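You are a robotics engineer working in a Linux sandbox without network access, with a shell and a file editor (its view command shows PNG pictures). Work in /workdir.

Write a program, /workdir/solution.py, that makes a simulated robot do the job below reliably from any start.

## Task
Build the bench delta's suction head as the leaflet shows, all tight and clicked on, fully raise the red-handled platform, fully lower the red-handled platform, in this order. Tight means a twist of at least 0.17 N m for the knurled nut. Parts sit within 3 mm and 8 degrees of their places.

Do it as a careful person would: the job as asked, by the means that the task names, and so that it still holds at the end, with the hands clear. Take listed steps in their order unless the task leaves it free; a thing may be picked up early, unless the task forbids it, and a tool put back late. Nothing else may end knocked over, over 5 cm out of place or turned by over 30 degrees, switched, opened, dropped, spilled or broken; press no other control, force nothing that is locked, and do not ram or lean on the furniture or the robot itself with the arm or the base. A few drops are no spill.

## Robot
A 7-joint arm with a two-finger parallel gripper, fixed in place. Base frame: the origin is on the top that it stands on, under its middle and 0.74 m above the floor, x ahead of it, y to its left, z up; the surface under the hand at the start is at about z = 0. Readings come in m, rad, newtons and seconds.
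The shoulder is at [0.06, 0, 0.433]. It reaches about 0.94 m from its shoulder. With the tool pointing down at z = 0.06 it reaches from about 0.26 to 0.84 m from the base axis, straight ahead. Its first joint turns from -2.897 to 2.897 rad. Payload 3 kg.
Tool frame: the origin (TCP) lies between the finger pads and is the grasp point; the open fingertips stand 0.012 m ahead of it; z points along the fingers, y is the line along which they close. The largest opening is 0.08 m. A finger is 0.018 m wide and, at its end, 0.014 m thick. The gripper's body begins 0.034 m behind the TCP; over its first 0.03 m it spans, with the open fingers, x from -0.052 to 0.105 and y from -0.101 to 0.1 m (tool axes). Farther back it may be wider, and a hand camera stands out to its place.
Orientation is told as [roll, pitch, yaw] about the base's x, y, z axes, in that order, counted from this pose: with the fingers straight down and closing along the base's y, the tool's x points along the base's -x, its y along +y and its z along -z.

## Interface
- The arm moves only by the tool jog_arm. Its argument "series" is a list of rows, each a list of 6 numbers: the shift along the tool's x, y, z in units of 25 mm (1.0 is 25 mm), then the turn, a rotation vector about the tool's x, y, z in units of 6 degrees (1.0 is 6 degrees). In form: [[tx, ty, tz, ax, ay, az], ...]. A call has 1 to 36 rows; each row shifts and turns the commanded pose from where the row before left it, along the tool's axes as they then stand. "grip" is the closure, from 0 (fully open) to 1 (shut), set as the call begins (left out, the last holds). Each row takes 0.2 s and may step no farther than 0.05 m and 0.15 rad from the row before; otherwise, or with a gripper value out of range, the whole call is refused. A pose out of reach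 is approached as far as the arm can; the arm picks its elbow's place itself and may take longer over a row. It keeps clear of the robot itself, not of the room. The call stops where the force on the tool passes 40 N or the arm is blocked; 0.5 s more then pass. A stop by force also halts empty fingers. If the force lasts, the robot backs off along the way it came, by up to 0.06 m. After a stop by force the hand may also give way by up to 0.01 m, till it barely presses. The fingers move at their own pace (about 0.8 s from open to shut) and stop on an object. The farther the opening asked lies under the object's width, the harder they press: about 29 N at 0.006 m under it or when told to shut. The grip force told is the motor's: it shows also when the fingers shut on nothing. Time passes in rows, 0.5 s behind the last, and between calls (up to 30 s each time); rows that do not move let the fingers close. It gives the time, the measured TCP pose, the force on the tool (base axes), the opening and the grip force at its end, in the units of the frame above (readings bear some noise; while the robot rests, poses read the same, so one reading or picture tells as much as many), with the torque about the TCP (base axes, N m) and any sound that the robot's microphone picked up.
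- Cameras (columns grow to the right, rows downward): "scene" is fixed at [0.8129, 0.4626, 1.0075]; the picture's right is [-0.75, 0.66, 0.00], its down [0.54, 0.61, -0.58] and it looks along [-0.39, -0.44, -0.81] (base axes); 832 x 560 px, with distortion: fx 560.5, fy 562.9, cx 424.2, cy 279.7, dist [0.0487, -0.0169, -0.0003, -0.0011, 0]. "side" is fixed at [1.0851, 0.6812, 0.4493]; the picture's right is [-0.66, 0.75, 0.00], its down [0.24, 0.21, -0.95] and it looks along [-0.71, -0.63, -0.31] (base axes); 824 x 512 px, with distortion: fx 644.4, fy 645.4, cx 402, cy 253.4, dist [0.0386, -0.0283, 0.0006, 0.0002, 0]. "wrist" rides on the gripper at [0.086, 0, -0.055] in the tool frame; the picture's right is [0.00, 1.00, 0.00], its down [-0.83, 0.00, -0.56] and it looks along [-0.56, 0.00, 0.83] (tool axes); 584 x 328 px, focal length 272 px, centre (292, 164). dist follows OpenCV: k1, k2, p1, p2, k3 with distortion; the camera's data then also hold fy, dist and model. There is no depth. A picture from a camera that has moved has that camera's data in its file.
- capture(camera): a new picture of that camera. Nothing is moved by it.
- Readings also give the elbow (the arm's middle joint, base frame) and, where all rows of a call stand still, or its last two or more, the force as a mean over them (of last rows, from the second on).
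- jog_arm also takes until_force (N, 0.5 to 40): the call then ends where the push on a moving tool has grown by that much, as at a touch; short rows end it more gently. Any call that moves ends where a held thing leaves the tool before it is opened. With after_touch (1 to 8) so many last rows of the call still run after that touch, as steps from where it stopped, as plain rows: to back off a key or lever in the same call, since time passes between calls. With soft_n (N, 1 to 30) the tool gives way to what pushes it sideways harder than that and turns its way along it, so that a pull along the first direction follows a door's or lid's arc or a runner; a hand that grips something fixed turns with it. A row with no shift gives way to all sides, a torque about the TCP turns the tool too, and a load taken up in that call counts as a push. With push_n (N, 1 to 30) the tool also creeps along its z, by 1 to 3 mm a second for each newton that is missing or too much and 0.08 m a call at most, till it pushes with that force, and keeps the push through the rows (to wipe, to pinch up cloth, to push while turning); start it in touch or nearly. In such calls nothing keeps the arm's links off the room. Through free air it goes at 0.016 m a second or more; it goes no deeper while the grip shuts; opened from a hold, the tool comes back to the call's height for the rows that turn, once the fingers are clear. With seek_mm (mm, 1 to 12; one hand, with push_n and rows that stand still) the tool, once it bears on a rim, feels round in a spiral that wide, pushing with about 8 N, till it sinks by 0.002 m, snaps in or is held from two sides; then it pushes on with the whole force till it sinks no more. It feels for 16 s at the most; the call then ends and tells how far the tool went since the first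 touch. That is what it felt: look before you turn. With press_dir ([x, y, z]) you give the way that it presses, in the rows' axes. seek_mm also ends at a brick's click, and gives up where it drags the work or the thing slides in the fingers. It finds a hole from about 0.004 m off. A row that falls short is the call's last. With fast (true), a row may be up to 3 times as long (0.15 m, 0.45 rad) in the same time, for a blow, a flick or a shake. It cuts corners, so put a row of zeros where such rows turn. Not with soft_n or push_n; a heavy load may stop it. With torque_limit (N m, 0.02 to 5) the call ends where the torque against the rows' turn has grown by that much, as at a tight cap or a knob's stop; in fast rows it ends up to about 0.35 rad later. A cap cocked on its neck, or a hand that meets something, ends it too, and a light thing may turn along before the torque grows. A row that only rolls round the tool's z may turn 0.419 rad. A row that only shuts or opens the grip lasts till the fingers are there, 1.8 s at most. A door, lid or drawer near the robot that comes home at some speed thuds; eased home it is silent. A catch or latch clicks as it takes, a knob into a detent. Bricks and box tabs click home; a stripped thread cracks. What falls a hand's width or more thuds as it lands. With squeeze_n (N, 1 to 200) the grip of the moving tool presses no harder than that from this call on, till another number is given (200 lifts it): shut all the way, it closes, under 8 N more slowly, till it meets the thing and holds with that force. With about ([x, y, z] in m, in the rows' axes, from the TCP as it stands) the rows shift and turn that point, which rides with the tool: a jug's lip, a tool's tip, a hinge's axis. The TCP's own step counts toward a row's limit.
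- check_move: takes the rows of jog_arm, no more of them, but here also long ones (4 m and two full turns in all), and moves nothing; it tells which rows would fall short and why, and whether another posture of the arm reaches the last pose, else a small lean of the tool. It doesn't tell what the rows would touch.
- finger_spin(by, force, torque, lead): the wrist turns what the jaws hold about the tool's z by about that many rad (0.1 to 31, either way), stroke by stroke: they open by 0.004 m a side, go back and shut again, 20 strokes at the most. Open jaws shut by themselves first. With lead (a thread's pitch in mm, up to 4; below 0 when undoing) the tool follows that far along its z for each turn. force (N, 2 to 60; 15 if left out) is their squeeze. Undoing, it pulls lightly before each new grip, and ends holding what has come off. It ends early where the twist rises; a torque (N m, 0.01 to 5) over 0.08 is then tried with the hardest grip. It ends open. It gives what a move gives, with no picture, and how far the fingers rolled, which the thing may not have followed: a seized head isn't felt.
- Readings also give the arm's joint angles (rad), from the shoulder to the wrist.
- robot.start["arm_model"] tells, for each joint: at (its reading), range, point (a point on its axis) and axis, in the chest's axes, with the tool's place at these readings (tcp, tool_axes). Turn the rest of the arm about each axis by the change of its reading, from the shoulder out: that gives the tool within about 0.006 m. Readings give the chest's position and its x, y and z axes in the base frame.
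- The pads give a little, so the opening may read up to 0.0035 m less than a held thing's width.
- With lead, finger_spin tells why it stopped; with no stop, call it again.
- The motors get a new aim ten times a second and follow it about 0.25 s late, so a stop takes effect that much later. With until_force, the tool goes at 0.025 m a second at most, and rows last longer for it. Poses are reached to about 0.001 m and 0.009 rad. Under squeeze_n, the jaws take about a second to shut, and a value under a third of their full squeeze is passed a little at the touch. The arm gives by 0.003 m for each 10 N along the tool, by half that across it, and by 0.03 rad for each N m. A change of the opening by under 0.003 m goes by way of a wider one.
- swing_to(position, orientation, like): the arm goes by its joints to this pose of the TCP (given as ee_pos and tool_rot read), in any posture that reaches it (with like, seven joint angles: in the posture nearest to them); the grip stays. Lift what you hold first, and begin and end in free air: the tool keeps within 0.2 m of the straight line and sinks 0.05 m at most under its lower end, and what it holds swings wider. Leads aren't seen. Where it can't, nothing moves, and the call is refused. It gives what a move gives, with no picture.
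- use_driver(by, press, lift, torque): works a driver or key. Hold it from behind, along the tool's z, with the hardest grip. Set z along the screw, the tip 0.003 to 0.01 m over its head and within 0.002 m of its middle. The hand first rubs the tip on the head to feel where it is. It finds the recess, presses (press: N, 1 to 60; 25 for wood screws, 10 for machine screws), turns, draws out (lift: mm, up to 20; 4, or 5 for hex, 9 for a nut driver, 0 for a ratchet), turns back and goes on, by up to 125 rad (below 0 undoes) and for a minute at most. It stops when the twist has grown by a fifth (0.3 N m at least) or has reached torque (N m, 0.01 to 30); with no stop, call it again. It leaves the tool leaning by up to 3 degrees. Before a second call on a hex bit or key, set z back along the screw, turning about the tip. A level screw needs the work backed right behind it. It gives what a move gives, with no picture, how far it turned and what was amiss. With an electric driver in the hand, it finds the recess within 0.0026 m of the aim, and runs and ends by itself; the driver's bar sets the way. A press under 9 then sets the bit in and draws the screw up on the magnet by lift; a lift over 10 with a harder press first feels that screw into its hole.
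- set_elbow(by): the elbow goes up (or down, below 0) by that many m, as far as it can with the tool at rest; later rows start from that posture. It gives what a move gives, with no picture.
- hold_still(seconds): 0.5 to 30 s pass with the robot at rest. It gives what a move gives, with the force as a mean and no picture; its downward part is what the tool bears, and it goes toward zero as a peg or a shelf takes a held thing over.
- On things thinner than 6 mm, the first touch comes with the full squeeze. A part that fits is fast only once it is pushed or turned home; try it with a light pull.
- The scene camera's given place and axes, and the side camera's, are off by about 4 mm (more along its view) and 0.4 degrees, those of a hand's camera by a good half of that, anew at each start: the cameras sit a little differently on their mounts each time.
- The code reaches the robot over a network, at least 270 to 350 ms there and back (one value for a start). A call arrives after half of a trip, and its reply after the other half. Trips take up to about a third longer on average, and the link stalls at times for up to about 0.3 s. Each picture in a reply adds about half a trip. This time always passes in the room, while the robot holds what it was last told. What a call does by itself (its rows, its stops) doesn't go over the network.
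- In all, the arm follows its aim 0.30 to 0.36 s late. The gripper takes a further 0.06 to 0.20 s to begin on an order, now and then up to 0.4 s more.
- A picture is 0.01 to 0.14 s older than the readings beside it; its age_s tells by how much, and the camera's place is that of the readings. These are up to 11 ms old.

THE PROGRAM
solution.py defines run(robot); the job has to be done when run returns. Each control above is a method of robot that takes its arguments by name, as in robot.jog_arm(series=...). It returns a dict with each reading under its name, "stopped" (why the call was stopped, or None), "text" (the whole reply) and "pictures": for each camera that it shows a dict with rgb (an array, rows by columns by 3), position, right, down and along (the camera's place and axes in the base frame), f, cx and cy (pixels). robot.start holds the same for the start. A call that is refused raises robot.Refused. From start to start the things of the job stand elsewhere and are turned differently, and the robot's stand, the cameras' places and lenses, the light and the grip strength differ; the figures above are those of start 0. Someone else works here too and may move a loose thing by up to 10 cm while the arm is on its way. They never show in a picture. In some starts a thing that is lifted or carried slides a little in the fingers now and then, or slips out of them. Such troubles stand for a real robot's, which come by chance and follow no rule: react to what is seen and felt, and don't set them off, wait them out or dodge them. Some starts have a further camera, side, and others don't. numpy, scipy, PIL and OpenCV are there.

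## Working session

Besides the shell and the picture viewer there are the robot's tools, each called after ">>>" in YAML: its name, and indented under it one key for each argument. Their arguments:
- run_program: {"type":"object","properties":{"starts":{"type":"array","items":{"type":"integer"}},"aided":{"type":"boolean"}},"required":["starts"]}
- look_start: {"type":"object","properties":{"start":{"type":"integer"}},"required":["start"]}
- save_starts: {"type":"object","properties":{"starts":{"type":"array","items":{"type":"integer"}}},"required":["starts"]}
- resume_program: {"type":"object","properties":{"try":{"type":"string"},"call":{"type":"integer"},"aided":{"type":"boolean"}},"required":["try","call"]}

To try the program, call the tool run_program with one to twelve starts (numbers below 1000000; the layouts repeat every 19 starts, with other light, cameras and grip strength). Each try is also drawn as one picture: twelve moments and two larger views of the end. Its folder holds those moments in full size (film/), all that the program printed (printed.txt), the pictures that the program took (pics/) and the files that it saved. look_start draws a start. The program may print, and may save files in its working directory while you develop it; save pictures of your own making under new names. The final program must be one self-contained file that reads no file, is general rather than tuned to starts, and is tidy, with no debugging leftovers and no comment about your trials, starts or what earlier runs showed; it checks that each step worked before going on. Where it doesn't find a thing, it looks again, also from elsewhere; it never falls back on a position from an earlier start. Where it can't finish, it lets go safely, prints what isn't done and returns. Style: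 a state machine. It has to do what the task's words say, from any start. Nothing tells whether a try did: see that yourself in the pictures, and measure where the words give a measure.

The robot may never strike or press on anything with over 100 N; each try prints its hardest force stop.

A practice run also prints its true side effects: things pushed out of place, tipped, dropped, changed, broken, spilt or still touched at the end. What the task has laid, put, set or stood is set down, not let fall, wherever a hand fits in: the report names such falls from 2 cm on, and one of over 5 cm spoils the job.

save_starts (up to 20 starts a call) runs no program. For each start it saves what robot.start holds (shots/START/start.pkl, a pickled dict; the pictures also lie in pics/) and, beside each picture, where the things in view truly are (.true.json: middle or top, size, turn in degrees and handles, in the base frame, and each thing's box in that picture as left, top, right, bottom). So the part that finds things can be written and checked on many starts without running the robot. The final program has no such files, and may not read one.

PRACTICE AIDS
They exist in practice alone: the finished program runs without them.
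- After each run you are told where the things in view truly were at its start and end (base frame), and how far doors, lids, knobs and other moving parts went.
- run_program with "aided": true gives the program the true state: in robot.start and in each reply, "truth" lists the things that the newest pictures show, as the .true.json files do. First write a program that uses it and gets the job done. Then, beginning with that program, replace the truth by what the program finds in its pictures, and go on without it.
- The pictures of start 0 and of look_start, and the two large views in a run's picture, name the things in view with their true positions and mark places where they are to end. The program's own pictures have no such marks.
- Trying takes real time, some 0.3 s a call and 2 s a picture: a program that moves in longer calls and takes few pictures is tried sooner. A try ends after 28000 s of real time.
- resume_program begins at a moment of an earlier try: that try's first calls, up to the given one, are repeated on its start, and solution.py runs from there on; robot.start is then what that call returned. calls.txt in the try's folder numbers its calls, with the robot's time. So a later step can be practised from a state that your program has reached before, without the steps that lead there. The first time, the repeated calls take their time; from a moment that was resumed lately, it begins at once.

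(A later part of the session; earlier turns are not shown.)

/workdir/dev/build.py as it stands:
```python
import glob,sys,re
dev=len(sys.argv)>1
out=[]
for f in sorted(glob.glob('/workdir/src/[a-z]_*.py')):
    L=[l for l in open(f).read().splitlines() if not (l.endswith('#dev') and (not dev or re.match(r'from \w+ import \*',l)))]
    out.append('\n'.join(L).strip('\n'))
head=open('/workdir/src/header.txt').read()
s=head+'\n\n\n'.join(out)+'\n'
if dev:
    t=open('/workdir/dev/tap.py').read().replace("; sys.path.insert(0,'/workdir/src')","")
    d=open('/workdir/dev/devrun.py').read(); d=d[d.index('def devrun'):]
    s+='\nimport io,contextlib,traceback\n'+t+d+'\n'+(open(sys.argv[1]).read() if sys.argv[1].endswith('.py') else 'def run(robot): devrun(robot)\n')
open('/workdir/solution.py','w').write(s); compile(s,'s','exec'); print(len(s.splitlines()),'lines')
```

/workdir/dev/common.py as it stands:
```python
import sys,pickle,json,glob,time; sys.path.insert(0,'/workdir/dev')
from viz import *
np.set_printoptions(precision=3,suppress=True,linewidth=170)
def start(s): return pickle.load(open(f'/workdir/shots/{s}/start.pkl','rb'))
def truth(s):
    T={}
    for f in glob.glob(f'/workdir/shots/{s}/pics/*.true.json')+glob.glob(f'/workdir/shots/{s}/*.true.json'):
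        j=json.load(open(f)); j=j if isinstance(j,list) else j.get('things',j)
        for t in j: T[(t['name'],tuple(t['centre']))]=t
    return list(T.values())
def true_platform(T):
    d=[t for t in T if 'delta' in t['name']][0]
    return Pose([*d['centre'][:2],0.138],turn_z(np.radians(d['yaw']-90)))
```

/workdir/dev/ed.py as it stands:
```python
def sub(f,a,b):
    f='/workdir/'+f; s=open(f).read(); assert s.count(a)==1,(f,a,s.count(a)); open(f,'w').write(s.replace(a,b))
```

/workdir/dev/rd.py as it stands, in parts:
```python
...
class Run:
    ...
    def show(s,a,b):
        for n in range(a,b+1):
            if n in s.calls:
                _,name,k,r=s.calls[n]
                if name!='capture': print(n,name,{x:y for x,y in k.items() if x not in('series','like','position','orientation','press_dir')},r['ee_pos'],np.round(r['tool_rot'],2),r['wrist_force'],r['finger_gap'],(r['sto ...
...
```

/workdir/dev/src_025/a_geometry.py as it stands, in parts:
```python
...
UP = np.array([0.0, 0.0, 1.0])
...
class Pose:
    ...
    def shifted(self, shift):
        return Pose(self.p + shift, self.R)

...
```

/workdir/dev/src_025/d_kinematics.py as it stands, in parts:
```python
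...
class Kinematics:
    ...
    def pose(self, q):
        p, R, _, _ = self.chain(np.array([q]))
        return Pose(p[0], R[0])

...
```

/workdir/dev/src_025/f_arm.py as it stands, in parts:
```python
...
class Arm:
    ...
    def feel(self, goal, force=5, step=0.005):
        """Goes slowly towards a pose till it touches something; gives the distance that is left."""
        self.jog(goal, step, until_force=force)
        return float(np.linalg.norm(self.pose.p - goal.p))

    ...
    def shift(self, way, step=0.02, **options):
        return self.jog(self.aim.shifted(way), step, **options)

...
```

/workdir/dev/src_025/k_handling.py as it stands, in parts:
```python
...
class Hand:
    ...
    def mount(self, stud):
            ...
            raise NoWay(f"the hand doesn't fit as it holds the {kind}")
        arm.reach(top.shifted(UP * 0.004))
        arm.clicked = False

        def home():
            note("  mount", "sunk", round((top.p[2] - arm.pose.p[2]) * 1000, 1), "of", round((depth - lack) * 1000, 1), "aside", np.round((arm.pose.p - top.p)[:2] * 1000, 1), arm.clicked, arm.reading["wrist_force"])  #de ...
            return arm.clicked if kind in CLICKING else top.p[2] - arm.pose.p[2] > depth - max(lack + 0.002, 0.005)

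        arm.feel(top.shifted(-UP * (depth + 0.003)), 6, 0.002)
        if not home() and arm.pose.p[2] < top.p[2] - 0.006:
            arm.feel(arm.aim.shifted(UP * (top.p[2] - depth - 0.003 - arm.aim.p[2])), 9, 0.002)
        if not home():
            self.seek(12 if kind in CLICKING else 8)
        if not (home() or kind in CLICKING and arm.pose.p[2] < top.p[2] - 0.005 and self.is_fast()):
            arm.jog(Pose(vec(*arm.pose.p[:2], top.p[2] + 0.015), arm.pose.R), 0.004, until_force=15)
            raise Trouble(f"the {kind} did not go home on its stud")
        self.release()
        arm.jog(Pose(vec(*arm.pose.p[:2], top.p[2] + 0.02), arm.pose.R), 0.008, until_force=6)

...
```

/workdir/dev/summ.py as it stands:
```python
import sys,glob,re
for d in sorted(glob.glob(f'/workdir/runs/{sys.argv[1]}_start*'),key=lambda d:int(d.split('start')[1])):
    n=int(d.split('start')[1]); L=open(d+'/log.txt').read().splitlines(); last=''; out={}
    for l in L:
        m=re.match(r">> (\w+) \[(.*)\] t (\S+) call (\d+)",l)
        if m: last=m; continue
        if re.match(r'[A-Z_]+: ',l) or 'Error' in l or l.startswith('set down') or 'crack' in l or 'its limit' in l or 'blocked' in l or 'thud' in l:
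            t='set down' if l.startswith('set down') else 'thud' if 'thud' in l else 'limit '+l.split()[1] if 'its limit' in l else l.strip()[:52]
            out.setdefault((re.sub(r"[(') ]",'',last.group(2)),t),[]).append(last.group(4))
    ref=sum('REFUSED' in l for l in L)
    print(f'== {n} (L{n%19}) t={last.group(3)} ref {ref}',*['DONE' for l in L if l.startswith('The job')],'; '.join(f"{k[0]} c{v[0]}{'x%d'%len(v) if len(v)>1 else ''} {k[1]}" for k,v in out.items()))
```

```bash
cd /workdir; grep -h REFUSED runs/025_start*/log.txt | sed 's/#[0-9]*//' | cut -c1-150 | sort | uniq -c | sort -rn | head; python - <<'E'
import sys; sys.path.insert(0,'dev')
from rd import *
r=Run('025_start118'); print(r.calls[49][3]['text'][:700]); r.show(47,51)
r=Run('025_start114'); r.show(497,506)
E
```

```text
     32    REFUSED swing_to it found no way there; nothing moved
time_s: 102.7
ee_pos: [0.3737, -0.0606, 0.1505]
tool_rot: [-0.002, -0.01, 1.056]
wrist_force: [-0.5, -0.7, -0.4]
torque: [0.03, 0.02, 0.01]
finger_gap: 0.0193
grip_force: 35.9
joint angles: [0.658, 0.206, -0.616, 2.871, 0.929, 0.159, -1.925]
elbow: [0.1928, 0.0456, 0.7299]
joints allow a turn about the tool's z of: [4.189, -3.316]
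chest position: [0.0001, -0.0001, 0.4331]
chest axes: [[1.0, 0.0, 0.0], [0.0, 1.0, 0.0], [0.0, 0.0, 1.0]]
stops so far: 1, the hardest at 40 N
stopped in row 32: the force on the tool passed its limit at 40 N (the readings are from after the stop); the commanded pose is now the measured one
47 jog_arm {} [0.373, -0.0612, 0.2101] [ 0.01 -0.01  1.05] [-0.2, 1.0, -0.5] 0.0194  
48 jog_arm {} [0.3729, -0.0612, 0.2101] [-0.   -0.02  1.05] [-0.2, -0.2, 0.3] 0.0193  
49 jog_arm {'until_force': 6} [0.3737, -0.0606, 0.1505] [-0.   -0.01  1.06] [-0.5, -0.7, -0.4] 0.0193 stopped in row 32: the force on the tool passed its limit at 
50 jog_arm {'grip': 0.60875} [0.3736, -0.0606, 0.1505] [-0.   -0.01  1.06] [0.8, 0.2, -0.4] 0.0311  
51 jog_arm {'until_force': 6} [0.3739, -0.0608, 0.2262] [-0.   -0.01  1.06] [-0.9, 0.3, 0.4] 0.0311  
497 jog_arm {} [0.4584, -0.0867, 0.1735] [-0.    0.    3.13] [-0.4, 0.1, -0.5] 0.0318  
498 jog_arm {'until_force': 4} [0.4598, -0.0874, 0.1471] [-0.    0.    3.13] [0.0, 0.7, 0.2] 0.0318  
499 jog_arm {'grip': 1.0} [0.4598, -0.087, 0.1472] [-0.    0.    3.13] [0.7, 2.3, 0.8] 0.016  
500 jog_arm {'until_force': 7} [0.4599, -0.0871, 0.2069] [-0.    0.    3.13] [0.3, 0.3, -1.6] 0.016 stopped in row 23: the force on the tool changed by as much  
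501 jog_arm {'until_force': 10} [0.4599, -0.0871, 0.2067] [-0.    0.    3.13] [1.1, 0.6, -2.6] 0.016 stopped in row 3: the force on the tool changed by as much a 
502 jog_arm {'until_force': 7} [0.46, -0.0869, 0.1472] [-0.    0.    3.13] [1.9, 3.8, -2.1] 0.016 stopped in row 23: the force on the tool changed by as much  
503 jog_arm {'until_force': 10} [0.46, -0.0869, 0.1472] [-0.    0.    3.13] [-0.4, 0.5, 2.1] 0.016 stopped in row 3: the force on the tool changed by as much a 
504 jog_arm {} [0.46, -0.0869, 0.1472] [-0.    0.    3.13] [-0.1, 4.8, 0.0] 0.016  
505 jog_arm {'grip': 0.65} [0.4599, -0.087, 0.1472] [-0.    0.    3.13] [0.0, 0.0, 1.0] 0.0278  
506 jog_arm {'until_force': 10} [0.4576, -0.0879, 0.32] [-0.    0.    3.13] [-0.4, 0.1, -0.4] 0.0278  
```

```bash
cd /workdir; python - <<'E'
import sys; sys.path.insert(0,'dev')
from ed import sub
sub('src/k_handling.py','''        arm.feel(top.shifted(-UP * (depth + 0.003)), 6, 0.002)
        if not home() and arm.pose.p[2] < top.p[2] - 0.006:
            arm.feel(arm.aim.shifted(UP * (top.p[2] - depth - 0.003 - arm.aim.p[2])), 9, 0.002)
''','''        def sink(force):
            for beyond, step in ((-0.004, 0.002), (0.003, 0.001)):
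                way = arm.aim.p[2] - (top.p[2] - depth - beyond)
                if way > 0 and not arm.shift(-UP * way, step, until_force=force):
                    return

        sink(6)
        if not home() and arm.pose.p[2] < top.p[2] - 0.006:
            sink(9)
''')
E
python dev/build.py dev
```

```text
2162 lines
```

>>> run_program:
  starts: [116,119,120,121,123,125,126,127,128,129,131,132]

```text
start 116: the program ran to its end; ended at 1965 s after 716 calls; force stops 0; side effects: none; picture: runs/026_start116/film.png
truly, at the start (base frame, m): bench delta middle [0.31, -0.185, 0.035], turned 90.0 degrees; star gasket middle [0.387, -0.482, 0.023], turned 80.0 degrees; star manifold middle [0.254, -0.458, 0.026], turned 80.0 degrees; brass filter middle [0.24, 0.238, 0.007], turned 46.0 degrees; brass filter middle [0.24, 0.178, 0.008], turned -15.0 degrees; brass filter middle [0.464, -0.088, 0.007], turned 146.0 degrees; blue ejector middle [0.435, -0.018, 0.015], turned -14.0 degrees; knurled nut middle [0.265, 0.007, 0.015], turned -28.0 degrees; knurled nut middle [0.212, 0.0, 0.015], turned -171.0 degrees; knurled nut middle [0.319, 0.219, 0.007], turned 107.0 degrees; knurled nut middle [0.496, -0.029, 0.007], turned 8.0 degrees; small suction cup middle [0.354, 0.094, 0.022], turned -84.0 degrees; small suction cup middle [0.377, 0.215, 0.014], turned -124.0 degrees; small suction cup middle [0.342, 0.028, 0.022], turned 154.0 degrees; white muffler middle [0.431, 0.178, 0.011], turned 36.0 degrees; red-handled platform middle [0.323, -0.185, 0.137], slid to 0.0001 (shut 0.0, open 0.06)
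truly, at the end (base frame, m): bench delta middle [0.31, -0.185, 0.035], turned 90.0 degrees; star gasket middle [0.317, -0.173, 0.142], turned -30.0 degrees; star manifold middle [0.316, -0.173, 0.151], turned -30.0 degrees; brass filter middle [0.259, -0.185, 0.164], turned 120.0 degrees; brass filter middle [0.336, -0.23, 0.164], turned 110.0 degrees; brass filter middle [0.336, -0.14, 0.164], turned -76.0 degrees; blue ejector middle [0.31, -0.185, 0.164], turned -43.0 degrees; knurled nut middle [0.258, -0.185, 0.177], turned -41.0 degrees; knurled nut middle [0.213, 0.0, 0.015], turned -170.0 degrees; knurled nut middle [0.336, -0.14, 0.177], turned 48.0 degrees; knurled nut middle [0.31, -0.185, 0.177], turned -33.0 degrees; small suction cup middle [0.355, 0.094, 0.022], turned -84.0 degrees; small suction cup middle [0.377, 0.215, 0.014], turned -124.0 degrees; small suction cup middle [0.343, 0.028, 0.022], turned 153.0 degrees; white muffler middle [0.431, 0.178, 0.011], turned 36.0 degrees; red-handled platform middle [0.323, -0.185, 0.139], slid to 0.0018 (shut 0.0, open 0.06)
truly, parts that move: red-handled platform slides from 0 (shut) to 60 (open) mm: 0.1 at the start, -0 to 3.5 on the way, 1.8 at the end
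rt 1169 Not done: mount a nut, mount a muffler, mount a cup, mount a cup, mount a cup, raise the platform, lower the platform

start 119: the program ran to its end; ended at 551 s after 263 calls; force stops 0; side effects: none; picture: runs/026_start119/film.png
truly, at the start (base frame, m): bench delta middle [0.456, 0.053, 0.035], turned 135.0 degrees; star gasket middle [0.712, -0.051, 0.023], turned 144.0 degrees; star manifold middle [0.633, -0.16, 0.026], turned 144.0 degrees; brass filter middle [0.22, 0.355, 0.007], turned 40.0 degrees; brass filter middle [0.225, 0.124, 0.008], turned -49.0 degrees; brass filter middle [0.21, 0.46, 0.007], turned 78.0 degrees; blue ejector middle [0.392, 0.398, 0.007], turned 152.0 degrees; knurled nut middle [0.502, 0.264, 0.007], turned -19.0 degrees; knurled nut middle [0.312, 0.152, 0.015], turned 68.0 degrees; knurled nut middle [0.317, 0.335, 0.015], turned -76.0 degrees; knurled nut middle [0.42, 0.354, 0.007], turned -166.0 degrees; small suction cup middle [0.355, 0.221, 0.022], turned -1.0 degrees; small suction cup middle [0.243, 0.248, 0.022], turned 128.0 degrees; small suction cup middle [0.24, 0.369, 0.013], turned -136.0 degrees; white muffler middle [0.201, 0.288, 0.019], turned -38.0 degrees; red-handled platform middle [0.465, 0.063, 0.137], slid to 0.0001 (shut 0.0, open 0.06)
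truly, at the end (base frame, m): bench delta middle [0.456, 0.053, 0.035], turned 135.0 degrees; star gasket middle [0.453, 0.066, 0.141], turned 15.0 degrees; star manifold middle [0.453, 0.066, 0.149], turned 15.0 degrees; brass filter middle [0.443, 0.104, 0.162], turned 54.0 degrees; brass filter middle [0.155, 0.131, 0.008], turned -48.0 degrees; brass filter middle [0.42, 0.017, 0.162], turned 91.0 degrees; blue ejector middle [0.457, 0.053, 0.162], turned 79.0 degrees; knurled nut middle [0.502, 0.264, 0.007], turned -19.0 degrees; knurled nut middle [0.312, 0.152, 0.015], turned 68.0 degrees; knurled nut middle [0.317, 0.335, 0.015], turned -76.0 degrees; knurled nut middle [0.42, 0.354, 0.007], turned -166.0 degrees; small suction cup middle [0.355, 0.221, 0.022], turned -1.0 degrees; small suction cup middle [0.243, 0.248, 0.022], turned 128.0 degrees; small suction cup middle [0.241, 0.37, 0.013], turned -134.0 degrees; white muffler middle [0.201, 0.288, 0.019], turned -38.0 degrees; red-handled platform middle [0.465, 0.063, 0.137], slid to -0.0 (shut 0.0, open 0.06)
truly, parts that move: red-handled platform slides from 0 (shut) to 60 (open) mm: 0.1 at the start, -0 to 0.1 on the way, -0 at the end
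rt 278 Not done: mount a filter, mount a nut, mount a nut, mount a nut, mount a nut, mount a muffler, mount a cup, mount a cup, mount a cup, raise the platfo

start 120: the program ran to its end; ended at 1942 s after 652 calls; force stops 0; side effects: none; picture: runs/026_start120/film.png
truly, at the start (base frame, m): bench delta middle [0.45, 0.366, 0.035], turned 79.0 degrees; star gasket middle [0.692, 0.396, 0.023], turned 174.0 degrees; star manifold middle [0.763, 0.246, 0.014], turned -133.0 degrees; brass filter middle [0.036, 0.359, 0.007], turned -178.0 degrees; brass filter middle [0.187, 0.474, 0.007], turned 114.0 degrees; brass filter middle [0.029, 0.395, 0.007], turned -165.0 degrees; blue ejector middle [0.25, 0.365, 0.015], turned 102.0 degrees; knurled nut middle [0.185, 0.233, 0.015], turned -103.0 degrees; knurled nut middle [0.258, 0.304, 0.015], turned -17.0 degrees; knurled nut middle [0.273, 0.466, 0.011], turned 123.0 degrees; knurled nut middle [0.129, 0.455, 0.015], turned -130.0 degrees; small suction cup middle [0.136, 0.266, 0.022], turned 113.0 degrees; small suction cup middle [0.203, 0.418, 0.022], turned -60.0 degrees; small suction cup middle [0.035, 0.267, 0.014], turned 138.0 degrees; white muffler middle [0.233, 0.196, 0.008], turned 5.0 degrees; red-handled platform middle [0.463, 0.363, 0.137], slid to 0.0004 (shut 0.0, open 0.06)
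truly, at the end (base frame, m): bench delta middle [0.45, 0.366, 0.035], turned 79.0 degrees; star gasket middle [0.454, 0.353, 0.14], turned -161.0 degrees; star manifold middle [0.455, 0.353, 0.149], turned -161.0 degrees; brass filter middle [0.399, 0.376, 0.162], turned -176.0 degrees; brass filter middle [0.484, 0.405, 0.162], turned 104.0 degrees; brass filter middle [0.466, 0.317, 0.162], turned -167.0 degrees; blue ejector middle [0.45, 0.367, 0.162], turned 121.0 degrees; knurled nut middle [0.399, 0.376, 0.175], turned 122.0 degrees; knurled nut middle [0.45, 0.366, 0.175], turned 10.0 degrees; knurled nut middle [0.467, 0.317, 0.175], turned 85.0 degrees; knurled nut middle [0.484, 0.405, 0.175], turned -133.0 degrees; small suction cup middle [0.399, 0.376, 0.201], turned 102.0 degrees; small suction cup middle [0.467, 0.317, 0.201], turned -86.0 degrees; small suction cup middle [0.484, 0.405, 0.201], turned 38.0 degrees; white muffler middle [0.45, 0.366, 0.198], turned 82.0 degrees; red-handled platform middle [0.463, 0.363, 0.137], slid to -0.0 (shut 0.0, open 0.06)
truly, parts that move: red-handled platform slides from 0 (shut) to 60 (open) mm: 0.4 at the start, -0 to 60 on the way, -0 at the end
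rt 1229 The job is done.

start 121: the program ran to its end; ended at 1704 s after 499 calls; force stops 0; side effects: none; picture: runs/026_start121/film.png
truly, at the start (base frame, m): bench delta middle [0.315, 0.195, 0.035], turned 135.0 degrees; star gasket middle [0.587, 0.07, 0.023], turned 130.0 degrees; star manifold middle [0.483, -0.017, 0.026], turned 130.0 degrees; brass filter middle [0.008, 0.34, 0.008], turned 129.0 degrees; brass filter middle [0.138, 0.354, 0.015], turned 134.0 degrees; brass filter middle [0.385, 0.368, 0.007], turned -171.0 degrees; blue ejector middle [0.046, 0.539, 0.007], turned 16.0 degrees; knurled nut middle [0.342, 0.43, 0.007], turned -133.0 degrees; knurled nut middle [0.228, 0.547, 0.007], turned 111.0 degrees; knurled nut middle [0.194, 0.432, 0.015], turned -19.0 degrees; knurled nut middle [0.157, 0.585, 0.007], turned 1.0 degrees; small suction cup middle [-0.001, 0.474, 0.014], turned -90.0 degrees; small suction cup middle [0.075, 0.589, 0.014], turned -174.0 degrees; small suction cup middle [0.113, 0.307, 0.022], turned -107.0 degrees; white muffler middle [0.247, 0.494, 0.011], turned -157.0 degrees; red-handled platform middle [0.324, 0.204, 0.137], slid to 0.0001 (shut 0.0, open 0.06)
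truly, at the end (base frame, m): bench delta middle [0.315, 0.195, 0.035], turned 135.0 degrees; star gasket middle [0.305, 0.185, 0.14], turned 135.0 degrees; star manifold middle [0.305, 0.185, 0.149], turned 135.0 degrees; brass filter middle [0.278, 0.158, 0.162], turned -157.0 degrees; brass filter middle [0.301, 0.244, 0.162], turned 118.0 degrees; brass filter middle [0.365, 0.181, 0.162], turned 159.0 degrees; blue ejector middle [0.314, 0.195, 0.162], turned 31.0 degrees; knurled nut middle [0.315, 0.195, 0.175], turned 156.0 degrees; knurled nut middle [0.278, 0.158, 0.175], turned 6.0 degrees; knurled nut middle [0.365, 0.181, 0.175], turned -27.0 degrees; knurled nut middle [0.301, 0.245, 0.175], turned -45.0 degrees; small suction cup middle [0.301, 0.245, 0.201], turned -91.0 degrees; small suction cup middle [0.278, 0.158, 0.201], turned 50.0 degrees; small suction cup middle [0.365, 0.181, 0.201], turned 102.0 degrees; white muffler middle [0.315, 0.195, 0.198], turned 143.0 degrees; red-handled platform middle [0.324, 0.204, 0.137], slid to -0.0 (shut 0.0, open 0.06)
truly, parts that move: red-handled platform slides from 0 (shut) to 60 (open) mm: 0.1 at the start, -0 to 59.6 on the way, -0 at the end
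rt 1172 The job is done.

start 123: the program ran to its end; ended at 1768 s after 551 calls; force stops 0; side effects: none; picture: runs/026_start123/film.png
truly, at the start (base frame, m): bench delta middle [0.26, -0.185, 0.035], turned 90.0 degrees; star gasket middle [0.327, -0.431, 0.023], turned 103.0 degrees; star manifold middle [0.195, -0.461, 0.026], turned 103.0 degrees; brass filter middle [0.284, 0.203, 0.007], turned -8.0 degrees; brass filter middle [0.454, -0.192, 0.007], turned -3.0 degrees; brass filter middle [0.354, 0.144, 0.015], turned 0.0 degrees; blue ejector middle [0.416, 0.077, 0.015], turned -104.0 degrees; knurled nut middle [0.154, 0.235, 0.007], turned 94.0 degrees; knurled nut middle [0.478, 0.011, 0.007], turned -11.0 degrees; knurled nut middle [0.441, -0.134, 0.007], turned 33.0 degrees; knurled nut middle [0.282, 0.099, 0.015], turned -177.0 degrees; small suction cup middle [0.24, 0.124, 0.022], turned -5.0 degrees; small suction cup middle [0.259, 0.023, 0.022], turned -87.0 degrees; small suction cup middle [0.317, 0.027, 0.022], turned 37.0 degrees; white muffler middle [0.391, 0.246, 0.011], turned -138.0 degrees; red-handled platform middle [0.273, -0.185, 0.137], slid to 0.0001 (shut 0.0, open 0.06)
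truly, at the end (base frame, m): bench delta middle [0.26, -0.185, 0.035], turned 90.0 degrees; star gasket middle [0.266, -0.196, 0.14], turned -150.0 degrees; star manifold middle [0.267, -0.197, 0.149], turned -150.0 degrees; brass filter middle [0.208, -0.186, 0.162], turned 97.0 degrees; brass filter middle [0.286, -0.23, 0.162], turned -124.0 degrees; brass filter middle [0.286, -0.14, 0.162], turned -136.0 degrees; blue ejector middle [0.26, -0.185, 0.162], turned 104.0 degrees; knurled nut middle [0.208, -0.185, 0.175], turned -46.0 degrees; knurled nut middle [0.286, -0.23, 0.175], turned 14.0 degrees; knurled nut middle [0.286, -0.14, 0.175], turned 111.0 degrees; knurled nut middle [0.26, -0.185, 0.175], turned 161.0 degrees; small suction cup middle [0.286, -0.23, 0.201], turned -88.0 degrees; small suction cup middle [0.286, -0.14, 0.201], turned -10.0 degrees; small suction cup middle [0.208, -0.185, 0.201], turned -51.0 degrees; white muffler middle [0.26, -0.185, 0.198], turned 11.0 degrees; red-handled platform middle [0.273, -0.185, 0.137], slid to -0.0 (shut 0.0, open 0.06)
truly, parts that move: red-handled platform slides from 0 (shut) to 60 (open) mm: 0.1 at the start, 0 to 59.8 on the way, -0 at the end
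rt 1209 The job is done.

start 125: the program ran to its end; ended at 1708 s after 505 calls; force stops 0; side effects: none; picture: runs/026_start125/film.png
truly, at the start (base frame, m): bench delta middle [0.527, -0.017, 0.035], turned 135.0 degrees; star gasket middle [0.758, -0.146, 0.023], turned 139.0 degrees; star manifold middle [0.699, -0.297, 0.014], turned -47.0 degrees; brass filter middle [0.244, 0.271, 0.007], turned -21.0 degrees; brass filter middle [0.634, 0.128, 0.007], turned 171.0 degrees; brass filter middle [0.363, 0.37, 0.007], turned 38.0 degrees; blue ejector middle [0.56, 0.163, 0.007], turned -141.0 degrees; knurled nut middle [0.478, 0.26, 0.011], turned -146.0 degrees; knurled nut middle [0.27, 0.346, 0.007], turned 88.0 degrees; knurled nut middle [0.533, 0.238, 0.007], turned -71.0 degrees; knurled nut middle [0.221, 0.206, 0.007], turned 30.0 degrees; small suction cup middle [0.163, 0.197, 0.014], turned -59.0 degrees; small suction cup middle [0.303, 0.109, 0.022], turned 5.0 degrees; small suction cup middle [0.433, 0.354, 0.014], turned 74.0 degrees; white muffler middle [0.385, 0.124, 0.019], turned -100.0 degrees; red-handled platform middle [0.536, -0.008, 0.137], slid to 0.0001 (shut 0.0, open 0.06)
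truly, at the end (base frame, m): bench delta middle [0.526, -0.017, 0.035], turned 135.0 degrees; star gasket middle [0.518, -0.027, 0.14], turned 135.0 degrees; star manifold middle [0.539, -0.02, 0.149], turned -105.0 degrees; brass filter middle [0.513, 0.033, 0.162], turned -23.0 degrees; brass filter middle [0.49, -0.053, 0.162], turned 157.0 degrees; brass filter middle [0.577, -0.03, 0.162], turned 23.0 degrees; blue ejector middle [0.526, -0.017, 0.162], turned -127.0 degrees; knurled nut middle [0.577, -0.03, 0.175], turned -165.0 degrees; knurled nut middle [0.526, -0.017, 0.175], turned 78.0 degrees; knurled nut middle [0.513, 0.033, 0.175], turned -126.0 degrees; knurled nut middle [0.49, -0.054, 0.175], turned -152.0 degrees; small suction cup middle [0.577, -0.03, 0.201], turned -58.0 degrees; small suction cup middle [0.513, 0.033, 0.201], turned -86.0 degrees; small suction cup middle [0.49, -0.054, 0.201], turned 13.0 degrees; white muffler middle [0.526, -0.017, 0.198], turned -101.0 degrees; red-handled platform middle [0.536, -0.007, 0.137], slid to -0.0 (shut 0.0, open 0.06)
truly, parts that move: red-handled platform slides from 0 (shut) to 60 (open) mm: 0.1 at the start, -0 to 59.8 on the way, -0 at the end
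rt 1106 The job is done.

start 126: the program ran to its end; ended at 1654 s after 454 calls; force stops 0; side effects: none; picture: runs/026_start126/film.png
truly, at the start (base frame, m): bench delta middle [0.392, -0.265, 0.035], turned -45.0 degrees; star gasket middle [0.172, -0.174, 0.023], turned -44.0 degrees; star manifold middle [0.287, -0.063, 0.014], turned 48.0 degrees; brass filter middle [0.252, -0.343, 0.007], turned 48.0 degrees; brass filter middle [0.618, -0.447, 0.015], turned -119.0 degrees; brass filter middle [0.327, -0.461, 0.007], turned -3.0 degrees; blue ejector middle [0.638, -0.488, 0.015], turned -65.0 degrees; knurled nut middle [0.582, -0.479, 0.015], turned 39.0 degrees; knurled nut middle [0.36, -0.513, 0.007], turned 103.0 degrees; knurled nut middle [0.748, -0.413, 0.007], turned -54.0 degrees; knurled nut middle [0.695, -0.537, 0.007], turned -75.0 degrees; small suction cup middle [0.581, -0.646, 0.014], turned -118.0 degrees; small suction cup middle [0.472, -0.591, 0.014], turned 64.0 degrees; small suction cup middle [0.596, -0.541, 0.022], turned -113.0 degrees; white muffler middle [0.504, -0.634, 0.011], turned -103.0 degrees; red-handled platform middle [0.383, -0.275, 0.137], slid to 0.0001 (shut 0.0, open 0.06)
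truly, at the end (base frame, m): bench delta middle [0.392, -0.265, 0.035], turned -45.0 degrees; star gasket middle [0.402, -0.256, 0.141], turned -45.0 degrees; star manifold middle [0.402, -0.255, 0.149], turned -45.0 degrees; brass filter middle [0.342, -0.252, 0.162], turned 2.0 degrees; brass filter middle [0.407, -0.316, 0.162], turned -51.0 degrees; brass filter middle [0.429, -0.229, 0.162], turned 51.0 degrees; blue ejector middle [0.393, -0.265, 0.162], turned -110.0 degrees; knurled nut middle [0.406, -0.315, 0.175], turned -8.0 degrees; knurled nut middle [0.429, -0.228, 0.175], turned 149.0 degrees; knurled nut middle [0.342, -0.252, 0.175], turned 154.0 degrees; knurled nut middle [0.392, -0.265, 0.175], turned 97.0 degrees; small suction cup middle [0.406, -0.315, 0.201], turned 78.0 degrees; small suction cup middle [0.342, -0.252, 0.201], turned 33.0 degrees; small suction cup middle [0.429, -0.228, 0.201], turned -172.0 degrees; white muffler middle [0.392, -0.265, 0.198], turned -165.0 degrees; red-handled platform middle [0.383, -0.275, 0.137], slid to 0.0 (shut 0.0, open 0.06)
truly, parts that move: red-handled platform slides from 0 (shut) to 60 (open) mm: 0.1 at the start, -0 to 60 on the way, 0 at the end
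rt 1103 The job is done.

start 127: the program ran to its end; ended at 1795 s after 472 calls; force stops 0; side effects: none; picture: runs/026_start127/film.png
truly, at the start (base frame, m): bench delta middle [0.095, -0.452, 0.035], turned 50.0 degrees; star gasket middle [-0.08, -0.65, 0.023], turned 52.0 degrees; star manifold middle [-0.187, -0.567, 0.026], turned 52.0 degrees; brass filter middle [0.397, -0.178, 0.007], turned 13.0 degrees; brass filter middle [0.303, -0.254, 0.015], turned 76.0 degrees; brass filter middle [0.345, -0.286, 0.015], turned -135.0 degrees; blue ejector middle [0.308, -0.421, 0.007], turned 178.0 degrees; knurled nut middle [0.274, -0.038, 0.007], turned 23.0 degrees; knurled nut middle [0.349, -0.372, 0.007], turned 167.0 degrees; knurled nut middle [0.164, -0.29, 0.007], turned -81.0 degrees; knurled nut middle [0.277, -0.313, 0.015], turned 33.0 degrees; small suction cup middle [0.336, -0.201, 0.022], turned 63.0 degrees; small suction cup middle [0.455, -0.187, 0.014], turned -42.0 degrees; small suction cup middle [0.352, -0.124, 0.014], turned 76.0 degrees; white muffler middle [0.323, -0.334, 0.019], turned -160.0 degrees; red-handled platform middle [0.106, -0.46, 0.137], slid to 0.0004 (shut 0.0, open 0.06)
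truly, at the end (base frame, m): bench delta middle [0.096, -0.452, 0.035], turned 51.0 degrees; star gasket middle [0.085, -0.443, 0.14], turned 51.0 degrees; star manifold middle [0.086, -0.444, 0.149], turned 50.0 degrees; brass filter middle [0.057, -0.419, 0.162], turned -25.0 degrees; brass filter middle [0.145, -0.434, 0.162], turned 37.0 degrees; brass filter middle [0.087, -0.502, 0.162], turned 152.0 degrees; blue ejector middle [0.097, -0.452, 0.162], turned 109.0 degrees; knurled nut middle [0.088, -0.503, 0.175], turned 125.0 degrees; knurled nut middle [0.096, -0.452, 0.175], turned -5.0 degrees; knurled nut middle [0.056, -0.419, 0.175], turned -71.0 degrees; knurled nut middle [0.145, -0.433, 0.175], turned -67.0 degrees; small suction cup middle [0.056, -0.419, 0.201], turned 98.0 degrees; small suction cup middle [0.088, -0.503, 0.201], turned -81.0 degrees; small suction cup middle [0.145, -0.433, 0.201], turned 53.0 degrees; white muffler middle [0.096, -0.452, 0.198], turned 176.0 degrees; red-handled platform middle [0.106, -0.46, 0.137], slid to -0.0 (shut 0.0, open 0.06)
truly, parts that move: red-handled platform slides from 0 (shut) to 60 (open) mm: 0.4 at the start, -0 to 60 on the way, -0 at the end
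rt 1233 The job is done.

start 128: the program ran to its end; ended at 1909 s after 494 calls; force stops 0; side effects: none; picture: runs/026_start128/film.png
truly, at the start (base frame, m): bench delta middle [0.435, 0.31, 0.035], turned -180.0 degrees; star gasket middle [0.702, 0.411, 0.023], turned -175.0 degrees; star manifold middle [0.715, 0.277, 0.026], turned -175.0 degrees; brass filter middle [0.433, 0.482, 0.007], turned 8.0 degrees; brass filter middle [0.173, 0.303, 0.015], turned -17.0 degrees; brass filter middle [0.123, 0.333, 0.015], turned 84.0 degrees; blue ejector middle [0.078, 0.424, 0.015], turned -71.0 degrees; knurled nut middle [0.075, 0.277, 0.015], turned -167.0 degrees; knurled nut middle [0.209, 0.489, 0.007], turned 0.0 degrees; knurled nut middle [0.387, 0.47, 0.007], turned 50.0 degrees; knurled nut middle [0.212, 0.437, 0.015], turned 85.0 degrees; small suction cup middle [0.013, 0.297, 0.014], turned -52.0 degrees; small suction cup middle [0.08, 0.363, 0.022], turned 14.0 degrees; small suction cup middle [0.024, 0.399, 0.014], turned 179.0 degrees; white muffler middle [0.238, 0.309, 0.019], turned 110.0 degrees; red-handled platform middle [0.435, 0.323, 0.137], slid to 0.0001 (shut 0.0, open 0.06)
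truly, at the end (base frame, m): bench delta middle [0.435, 0.31, 0.035], turned -180.0 degrees; star gasket middle [0.435, 0.296, 0.141], turned 180.0 degrees; star manifold middle [0.436, 0.297, 0.149], turned 180.0 degrees; brass filter middle [0.48, 0.337, 0.162], turned -54.0 degrees; brass filter middle [0.435, 0.258, 0.162], turned -108.0 degrees; brass filter middle [0.389, 0.337, 0.162], turned 83.0 degrees; blue ejector middle [0.435, 0.31, 0.162], turned -54.0 degrees; knurled nut middle [0.39, 0.336, 0.175], turned 52.0 degrees; knurled nut middle [0.435, 0.258, 0.175], turned -42.0 degrees; knurled nut middle [0.435, 0.31, 0.175], turned -172.0 degrees; knurled nut middle [0.48, 0.336, 0.175], turned 36.0 degrees; small suction cup middle [0.435, 0.258, 0.201], turned 158.0 degrees; small suction cup middle [0.48, 0.336, 0.201], turned 14.0 degrees; small suction cup middle [0.39, 0.336, 0.201], turned 180.0 degrees; white muffler middle [0.435, 0.31, 0.198], turned 112.0 degrees; red-handled platform middle [0.435, 0.323, 0.137], slid to 0.0001 (shut 0.0, open 0.06)
truly, parts that move: red-handled platform slides from 0 (shut) to 60 (open) mm: 0.1 at the start, 0 to 60 on the way, 0.1 at the end
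rt 1287 The job is done.

start 129: the program ran to its end; ended at 1717 s after 472 calls; force stops 0; side effects: none; picture: runs/026_start129/film.png
truly, at the start (base frame, m): bench delta middle [0.31, -0.185, 0.035], turned 90.0 degrees; star gasket middle [0.378, -0.452, 0.023], turned 96.0 degrees; star manifold middle [0.26, -0.542, 0.014], turned 8.0 degrees; brass filter middle [0.431, 0.045, 0.015], turned -22.0 degrees; brass filter middle [0.172, 0.142, 0.007], turned 13.0 degrees; brass filter middle [0.189, 0.238, 0.007], turned 161.0 degrees; blue ejector middle [0.364, 0.166, 0.015], turned 3.0 degrees; knurled nut middle [0.504, 0.079, 0.007], turned 79.0 degrees; knurled nut middle [0.507, 0.175, 0.007], turned -179.0 degrees; knurled nut middle [0.493, 0.017, 0.007], turned 134.0 degrees; knurled nut middle [0.277, 0.155, 0.015], turned 86.0 degrees; small suction cup middle [0.296, 0.018, 0.022], turned -158.0 degrees; small suction cup middle [0.371, 0.031, 0.022], turned -164.0 degrees; small suction cup middle [0.463, -0.097, 0.014], turned 105.0 degrees; white muffler middle [0.432, 0.207, 0.011], turned 97.0 degrees; red-handled platform middle [0.323, -0.185, 0.137], slid to 0.0001 (shut 0.0, open 0.06)
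truly, at the end (base frame, m): bench delta middle [0.31, -0.185, 0.035], turned 90.0 degrees; star gasket middle [0.317, -0.174, 0.141], turned -30.0 degrees; star manifold middle [0.317, -0.173, 0.149], turned -30.0 degrees; brass filter middle [0.336, -0.139, 0.162], turned -51.0 degrees; brass filter middle [0.258, -0.185, 0.162], turned -62.0 degrees; brass filter middle [0.335, -0.23, 0.162], turned -34.0 degrees; blue ejector middle [0.31, -0.185, 0.162], turned -73.0 degrees; knurled nut middle [0.258, -0.185, 0.175], turned -149.0 degrees; knurled nut middle [0.336, -0.23, 0.175], turned 145.0 degrees; knurled nut middle [0.336, -0.14, 0.175], turned 117.0 degrees; knurled nut middle [0.31, -0.185, 0.175], turned -158.0 degrees; small suction cup middle [0.336, -0.14, 0.201], turned -23.0 degrees; small suction cup middle [0.258, -0.185, 0.201], turned -87.0 degrees; small suction cup middle [0.336, -0.23, 0.201], turned -149.0 degrees; white muffler middle [0.31, -0.185, 0.198], turned 81.0 degrees; red-handled platform middle [0.323, -0.185, 0.137], slid to 0.0 (shut 0.0, open 0.06)
truly, parts that move: red-handled platform slides from 0 (shut) to 60 (open) mm: 0.1 at the start, -0 to 60 on the way, 0 at the end
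rt 1127 The job is done.

start 131: the program ran to its end; ended at 1667 s after 483 calls; force stops 0; side effects: none; picture: runs/026_start131/film.png
truly, at the start (base frame, m): bench delta middle [0.053, -0.385, 0.035], turned 45.0 degrees; star gasket middle [-0.084, -0.615, 0.023], turned 62.0 degrees; star manifold middle [-0.203, -0.55, 0.026], turned 62.0 degrees; brass filter middle [0.247, -0.405, 0.007], turned -124.0 degrees; brass filter middle [0.24, -0.458, 0.007], turned -157.0 degrees; brass filter middle [0.364, -0.117, 0.007], turned -81.0 degrees; blue ejector middle [0.267, -0.025, 0.007], turned 33.0 degrees; knurled nut middle [0.303, -0.398, 0.007], turned -150.0 degrees; knurled nut middle [0.356, -0.223, 0.015], turned 88.0 degrees; knurled nut middle [0.227, -0.308, 0.015], turned -66.0 degrees; knurled nut middle [0.412, -0.311, 0.007], turned -143.0 degrees; small suction cup middle [0.211, -0.179, 0.022], turned -114.0 degrees; small suction cup middle [0.468, -0.221, 0.014], turned -130.0 degrees; small suction cup middle [0.246, -0.249, 0.022], turned 75.0 degrees; white muffler middle [0.41, -0.145, 0.011], turned -156.0 degrees; red-handled platform middle [0.062, -0.395, 0.137], slid to 0.0001 (shut 0.0, open 0.06)
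truly, at the end (base frame, m): bench delta middle [0.053, -0.385, 0.035], turned 45.0 degrees; star gasket middle [0.066, -0.383, 0.14], turned -75.0 degrees; star manifold middle [0.067, -0.382, 0.149], turned -75.0 degrees; brass filter middle [0.104, -0.372, 0.162], turned -50.0 degrees; brass filter middle [0.017, -0.349, 0.162], turned -52.0 degrees; brass filter middle [0.04, -0.436, 0.162], turned -171.0 degrees; blue ejector middle [0.054, -0.385, 0.162], turned -163.0 degrees; knurled nut middle [0.053, -0.385, 0.175], turned 108.0 degrees; knurled nut middle [0.04, -0.436, 0.175], turned -21.0 degrees; knurled nut middle [0.104, -0.372, 0.175], turned -24.0 degrees; knurled nut middle [0.016, -0.349, 0.175], turned 68.0 degrees; small suction cup middle [0.016, -0.349, 0.201], turned 50.0 degrees; small suction cup middle [0.04, -0.436, 0.201], turned 141.0 degrees; small suction cup middle [0.104, -0.372, 0.201], turned 74.0 degrees; white muffler middle [0.053, -0.385, 0.198], turned 174.0 degrees; red-handled platform middle [0.063, -0.395, 0.137], slid to -0.0 (shut 0.0, open 0.06)
truly, parts that move: red-handled platform slides from 0 (shut) to 60 (open) mm: 0.1 at the start, 0 to 60 on the way, -0 at the end
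rt 1125 The job is done.

start 132: the program ran to its end; ended at 532 s after 246 calls; force stops 0; side effects: none; picture: runs/026_start132/film.png
truly, at the start (base frame, m): bench delta middle [0.36, -0.185, 0.035], turned 90.0 degrees; star gasket middle [0.43, -0.474, 0.023], turned 85.0 degrees; star manifold middle [0.296, -0.461, 0.026], turned 85.0 degrees; brass filter middle [0.374, 0.08, 0.015], turned -146.0 degrees; brass filter middle [0.412, 0.085, 0.015], turned 136.0 degrees; brass filter middle [0.55, 0.042, 0.007], turned 78.0 degrees; blue ejector middle [0.369, 0.12, 0.015], turned 84.0 degrees; knurled nut middle [0.491, 0.18, 0.01], turned 168.0 degrees; knurled nut middle [0.558, 0.091, 0.007], turned -154.0 degrees; knurled nut middle [0.519, -0.158, 0.007], turned 102.0 degrees; knurled nut middle [0.533, -0.099, 0.007], turned -124.0 degrees; small suction cup middle [0.415, 0.257, 0.014], turned -141.0 degrees; small suction cup middle [0.528, 0.238, 0.014], turned -104.0 degrees; small suction cup middle [0.334, 0.234, 0.014], turned 148.0 degrees; white muffler middle [0.436, 0.132, 0.019], turned 21.0 degrees; red-handled platform middle [0.373, -0.185, 0.137], slid to 0.0001 (shut 0.0, open 0.06)
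truly, at the end (base frame, m): bench delta middle [0.36, -0.185, 0.035], turned 90.0 degrees; star gasket middle [0.366, -0.174, 0.141], turned -30.0 degrees; star manifold middle [0.366, -0.173, 0.149], turned -30.0 degrees; brass filter middle [0.38, 0.079, 0.022], turned -147.0 degrees; brass filter middle [0.418, 0.083, 0.022], turned 135.0 degrees; brass filter middle [0.386, -0.139, 0.162], turned 83.0 degrees; blue ejector middle [0.36, -0.184, 0.162], turned 53.0 degrees; knurled nut middle [0.493, 0.174, 0.007], turned 168.0 degrees; knurled nut middle [0.558, 0.091, 0.007], turned -154.0 degrees; knurled nut middle [0.519, -0.158, 0.007], turned 102.0 degrees; knurled nut middle [0.533, -0.099, 0.007], turned -124.0 degrees; small suction cup middle [0.415, 0.257, 0.014], turned -141.0 degrees; small suction cup middle [0.528, 0.238, 0.014], turned -104.0 degrees; small suction cup middle [0.334, 0.234, 0.014], turned 148.0 degrees; white muffler middle [0.443, 0.129, 0.029], turned 21.0 degrees; red-handled platform middle [0.373, -0.185, 0.137], slid to -0.0 (shut 0.0, open 0.06)
truly, parts that move: red-handled platform slides from 0 (shut) to 60 (open) mm: 0.1 at the start, -0 to 0.7 on the way, -0 at the end
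rt 268 Not done: mount a filter, mount a filter, mount a nut, mount a nut, mount a nut, mount a nut, mount a muffler, mount a cup, mount a cup, mount a cup,
```

```bash
cd /workdir; python dev/summ.py 026; sed -n "/>> FETCH \[('filter', 0/,\$p" runs/026_start132/log.txt | cut -c1-170 | head -70
```

```text
== 116 (L2) t=1962.0 ref 0 filter,2 c169 set down; nut,2 c342x5 PICK: the fingers met something beside the part
== 119 (L5) t=538.4 ref 0 filter,2 c150 PICK: the filter is no longer where it was
== 120 (L6) t=1931.4 ref 0 DONE nut,2 c317x2 set down; muffler,3 c413x4 set down
== 121 (L7) t=1694.1 ref 4 DONE filter,1 c142 set down
== 123 (L9) t=1758.8 ref 14 DONE gasket,3 c12 MEASURE: the close pictures don't bear out the platf
== 125 (L11) t=1698.4 ref 3 DONE nut,2 c307 set down
== 126 (L12) t=1643.6 ref 3 DONE 
== 127 (L13) t=1785.7 ref 0 DONE 
== 128 (L14) t=1899.5 ref 0 DONE gasket,3 c13 MEASURE: the close pictures don't bear out the platf
== 129 (L15) t=1707.6 ref 3 DONE 
== 131 (L17) t=1656.7 ref 4 DONE nut,3 c181 PICK: the fingers met something beside the part
== 132 (L18) t=518.4 ref 0 
>> FETCH [('filter', 0)] t 216.4 call 102
examine filter 1 [(0.97, array([0.3833, 0.0795, 0.0129]), 16)]
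examine filter 2 [(0.63, array([0.3804, 0.0782, 0.0179]), 0)]
examine filter 3 [(0.47, array([0.3802, 0.0773, 0.0181]), 28)]
examine filter 4 [(0.49, array([0.3794, 0.0797, 0.0189]), 19)]
>> FETCH [('filter', 0)] t 236.2 call 110
examine filter 1 [(0.96, array([0.4213, 0.084 , 0.013 ]), 15)]
examine filter 2 [(0.61, array([0.4185, 0.0829, 0.0177]), 0)]
examine filter 3 [(0.44, array([0.4173, 0.0851, 0.0194]), 87)]
examine filter 4 [(0.4, array([0.4166, 0.0822, 0.0164]), 87)]
>> FETCH [('filter', 0)] t 259.6 call 118
examine filter 1 [(0.94, array([0.5501, 0.0421, 0.0037]), 0)]
examine filter 2 [(0.92, array([0.5496, 0.042 , 0.0064]), 0)]
>> PICK [('filter', 0)] t 270.6 call 122
grasp lean 0 opening 0.012 tips 0.0014
hover 0.9 [-0.3  0.1  0. ] 1.0
>> MOUNT [('filter', 0)] t 289.4 call 132
in hand [0.86 0.81] [(array([-0.2, -0.1, -0.5]), 0.4), (array([-0.2, -0.1, -0.5]), 1.6)]
platform [0.74 0.67] [array([-0.1, -0.2]), array([-0.1, -0.4])]
  mount sunk 40.1 of 40.9 aside [-0.1  0.5] False [0.1, 0.2, 1.0]
  mount sunk 40.1 of 40.9 aside [-0.1  0.5] False [0.1, 0.2, 1.0]
  mount sunk 40.1 of 40.9 aside [-0.1  0.5] False [0.1, 0.2, 1.0]
>> CHECK [('filter', 0)] t 312.7 call 142
over seat [0.73 0.72 0.63 0.45 0.32 0.28 0.26 0.21 0.24] 0.3
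>> FETCH [('filter', 1)] t 312.7 call 143
examine filter 1 [(0.98, array([0.4203, 0.0836, 0.018 ]), 15)]
examine filter 2 [(0.61, array([0.4185, 0.0829, 0.0182]), 0)]
>> FETCH [('filter', 1)] t 320.7 call 147
>> SEARCH [('filter', 1)] t 320.7 call 147
>> FETCH [('filter', 1)] t 333.3 call 155
>> SEARCH [('filter', 1)] t 333.3 call 155
>> FETCH [('filter', 1)] t 382.1 call 180
examine filter 1 [(0.99, array([0.3829, 0.0792, 0.0153]), 16)]
examine filter 2 [(0.59, array([0.3808, 0.0782, 0.0171]), 0)]
>> FETCH [('filter', 1)] t 391.9 call 185
examine filter 1 [(0.96, array([0.4211, 0.0841, 0.0134]), 15)]
examine filter 2 [(0.61, array([0.4187, 0.0829, 0.0171]), 0)]
>> FETCH [('filter', 1)] t 400.4 call 189
>> SEARCH [('filter', 1)] t 400.4 call 189
>> FETCH [('filter', 1)] t 466.7 call 224
examine filter 1 [(0.99, array([0.3819, 0.079 , 0.0174]), 15)]
examine filter 2 [(0.58, array([0.3826, 0.0793, 0.0144]), 15)]
>> FETCH [('filter', 1)] t 473.9 call 228
examine filter 1 [(0.96, array([0.4202, 0.0835, 0.0183]), 15)]
examine filter 2 [(0.55, array([0.4182, 0.0848, 0.0157]), 19)]
examine filter 3 [(0.44, array([0.4197, 0.0828, 0.0167]), 17)]
examine filter 4 [(0.42, array([0.4167, 0.0824, 0.0192]), 26)]
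>> FETCH [('filter', 1)] t 494.9 call 236
examine filter 1 [(0.51, array([0.4178, 0.0838, 0.0138]), 15)]
examine filter 2 [(0.42, array([0.4177, 0.0835, 0.0205]), 88)]
examine filter 3 [(0.48, array([0.4184, 0.0816, 0.0177]), 15)]
examine filter 4 [(0.42, array([0.4191, 0.0844, 0.0193]), 31)]
>> FETCH [('filter', 1)] t 518.4 call 244
>> SEARCH [('filter', 1)] t 518.4 call 244
>> GIVE_UP [('filter', 1)] t 518.4 call 244
>> PARK [('filter', 1)] t 518.4 call 244
Not done: mount a filter, mount a filter, mount a nut, mount a nut, mount a nut, mount a nut, mount a muffler, mount a cup, mount a cup, mount a cup, raise the platform, 
```

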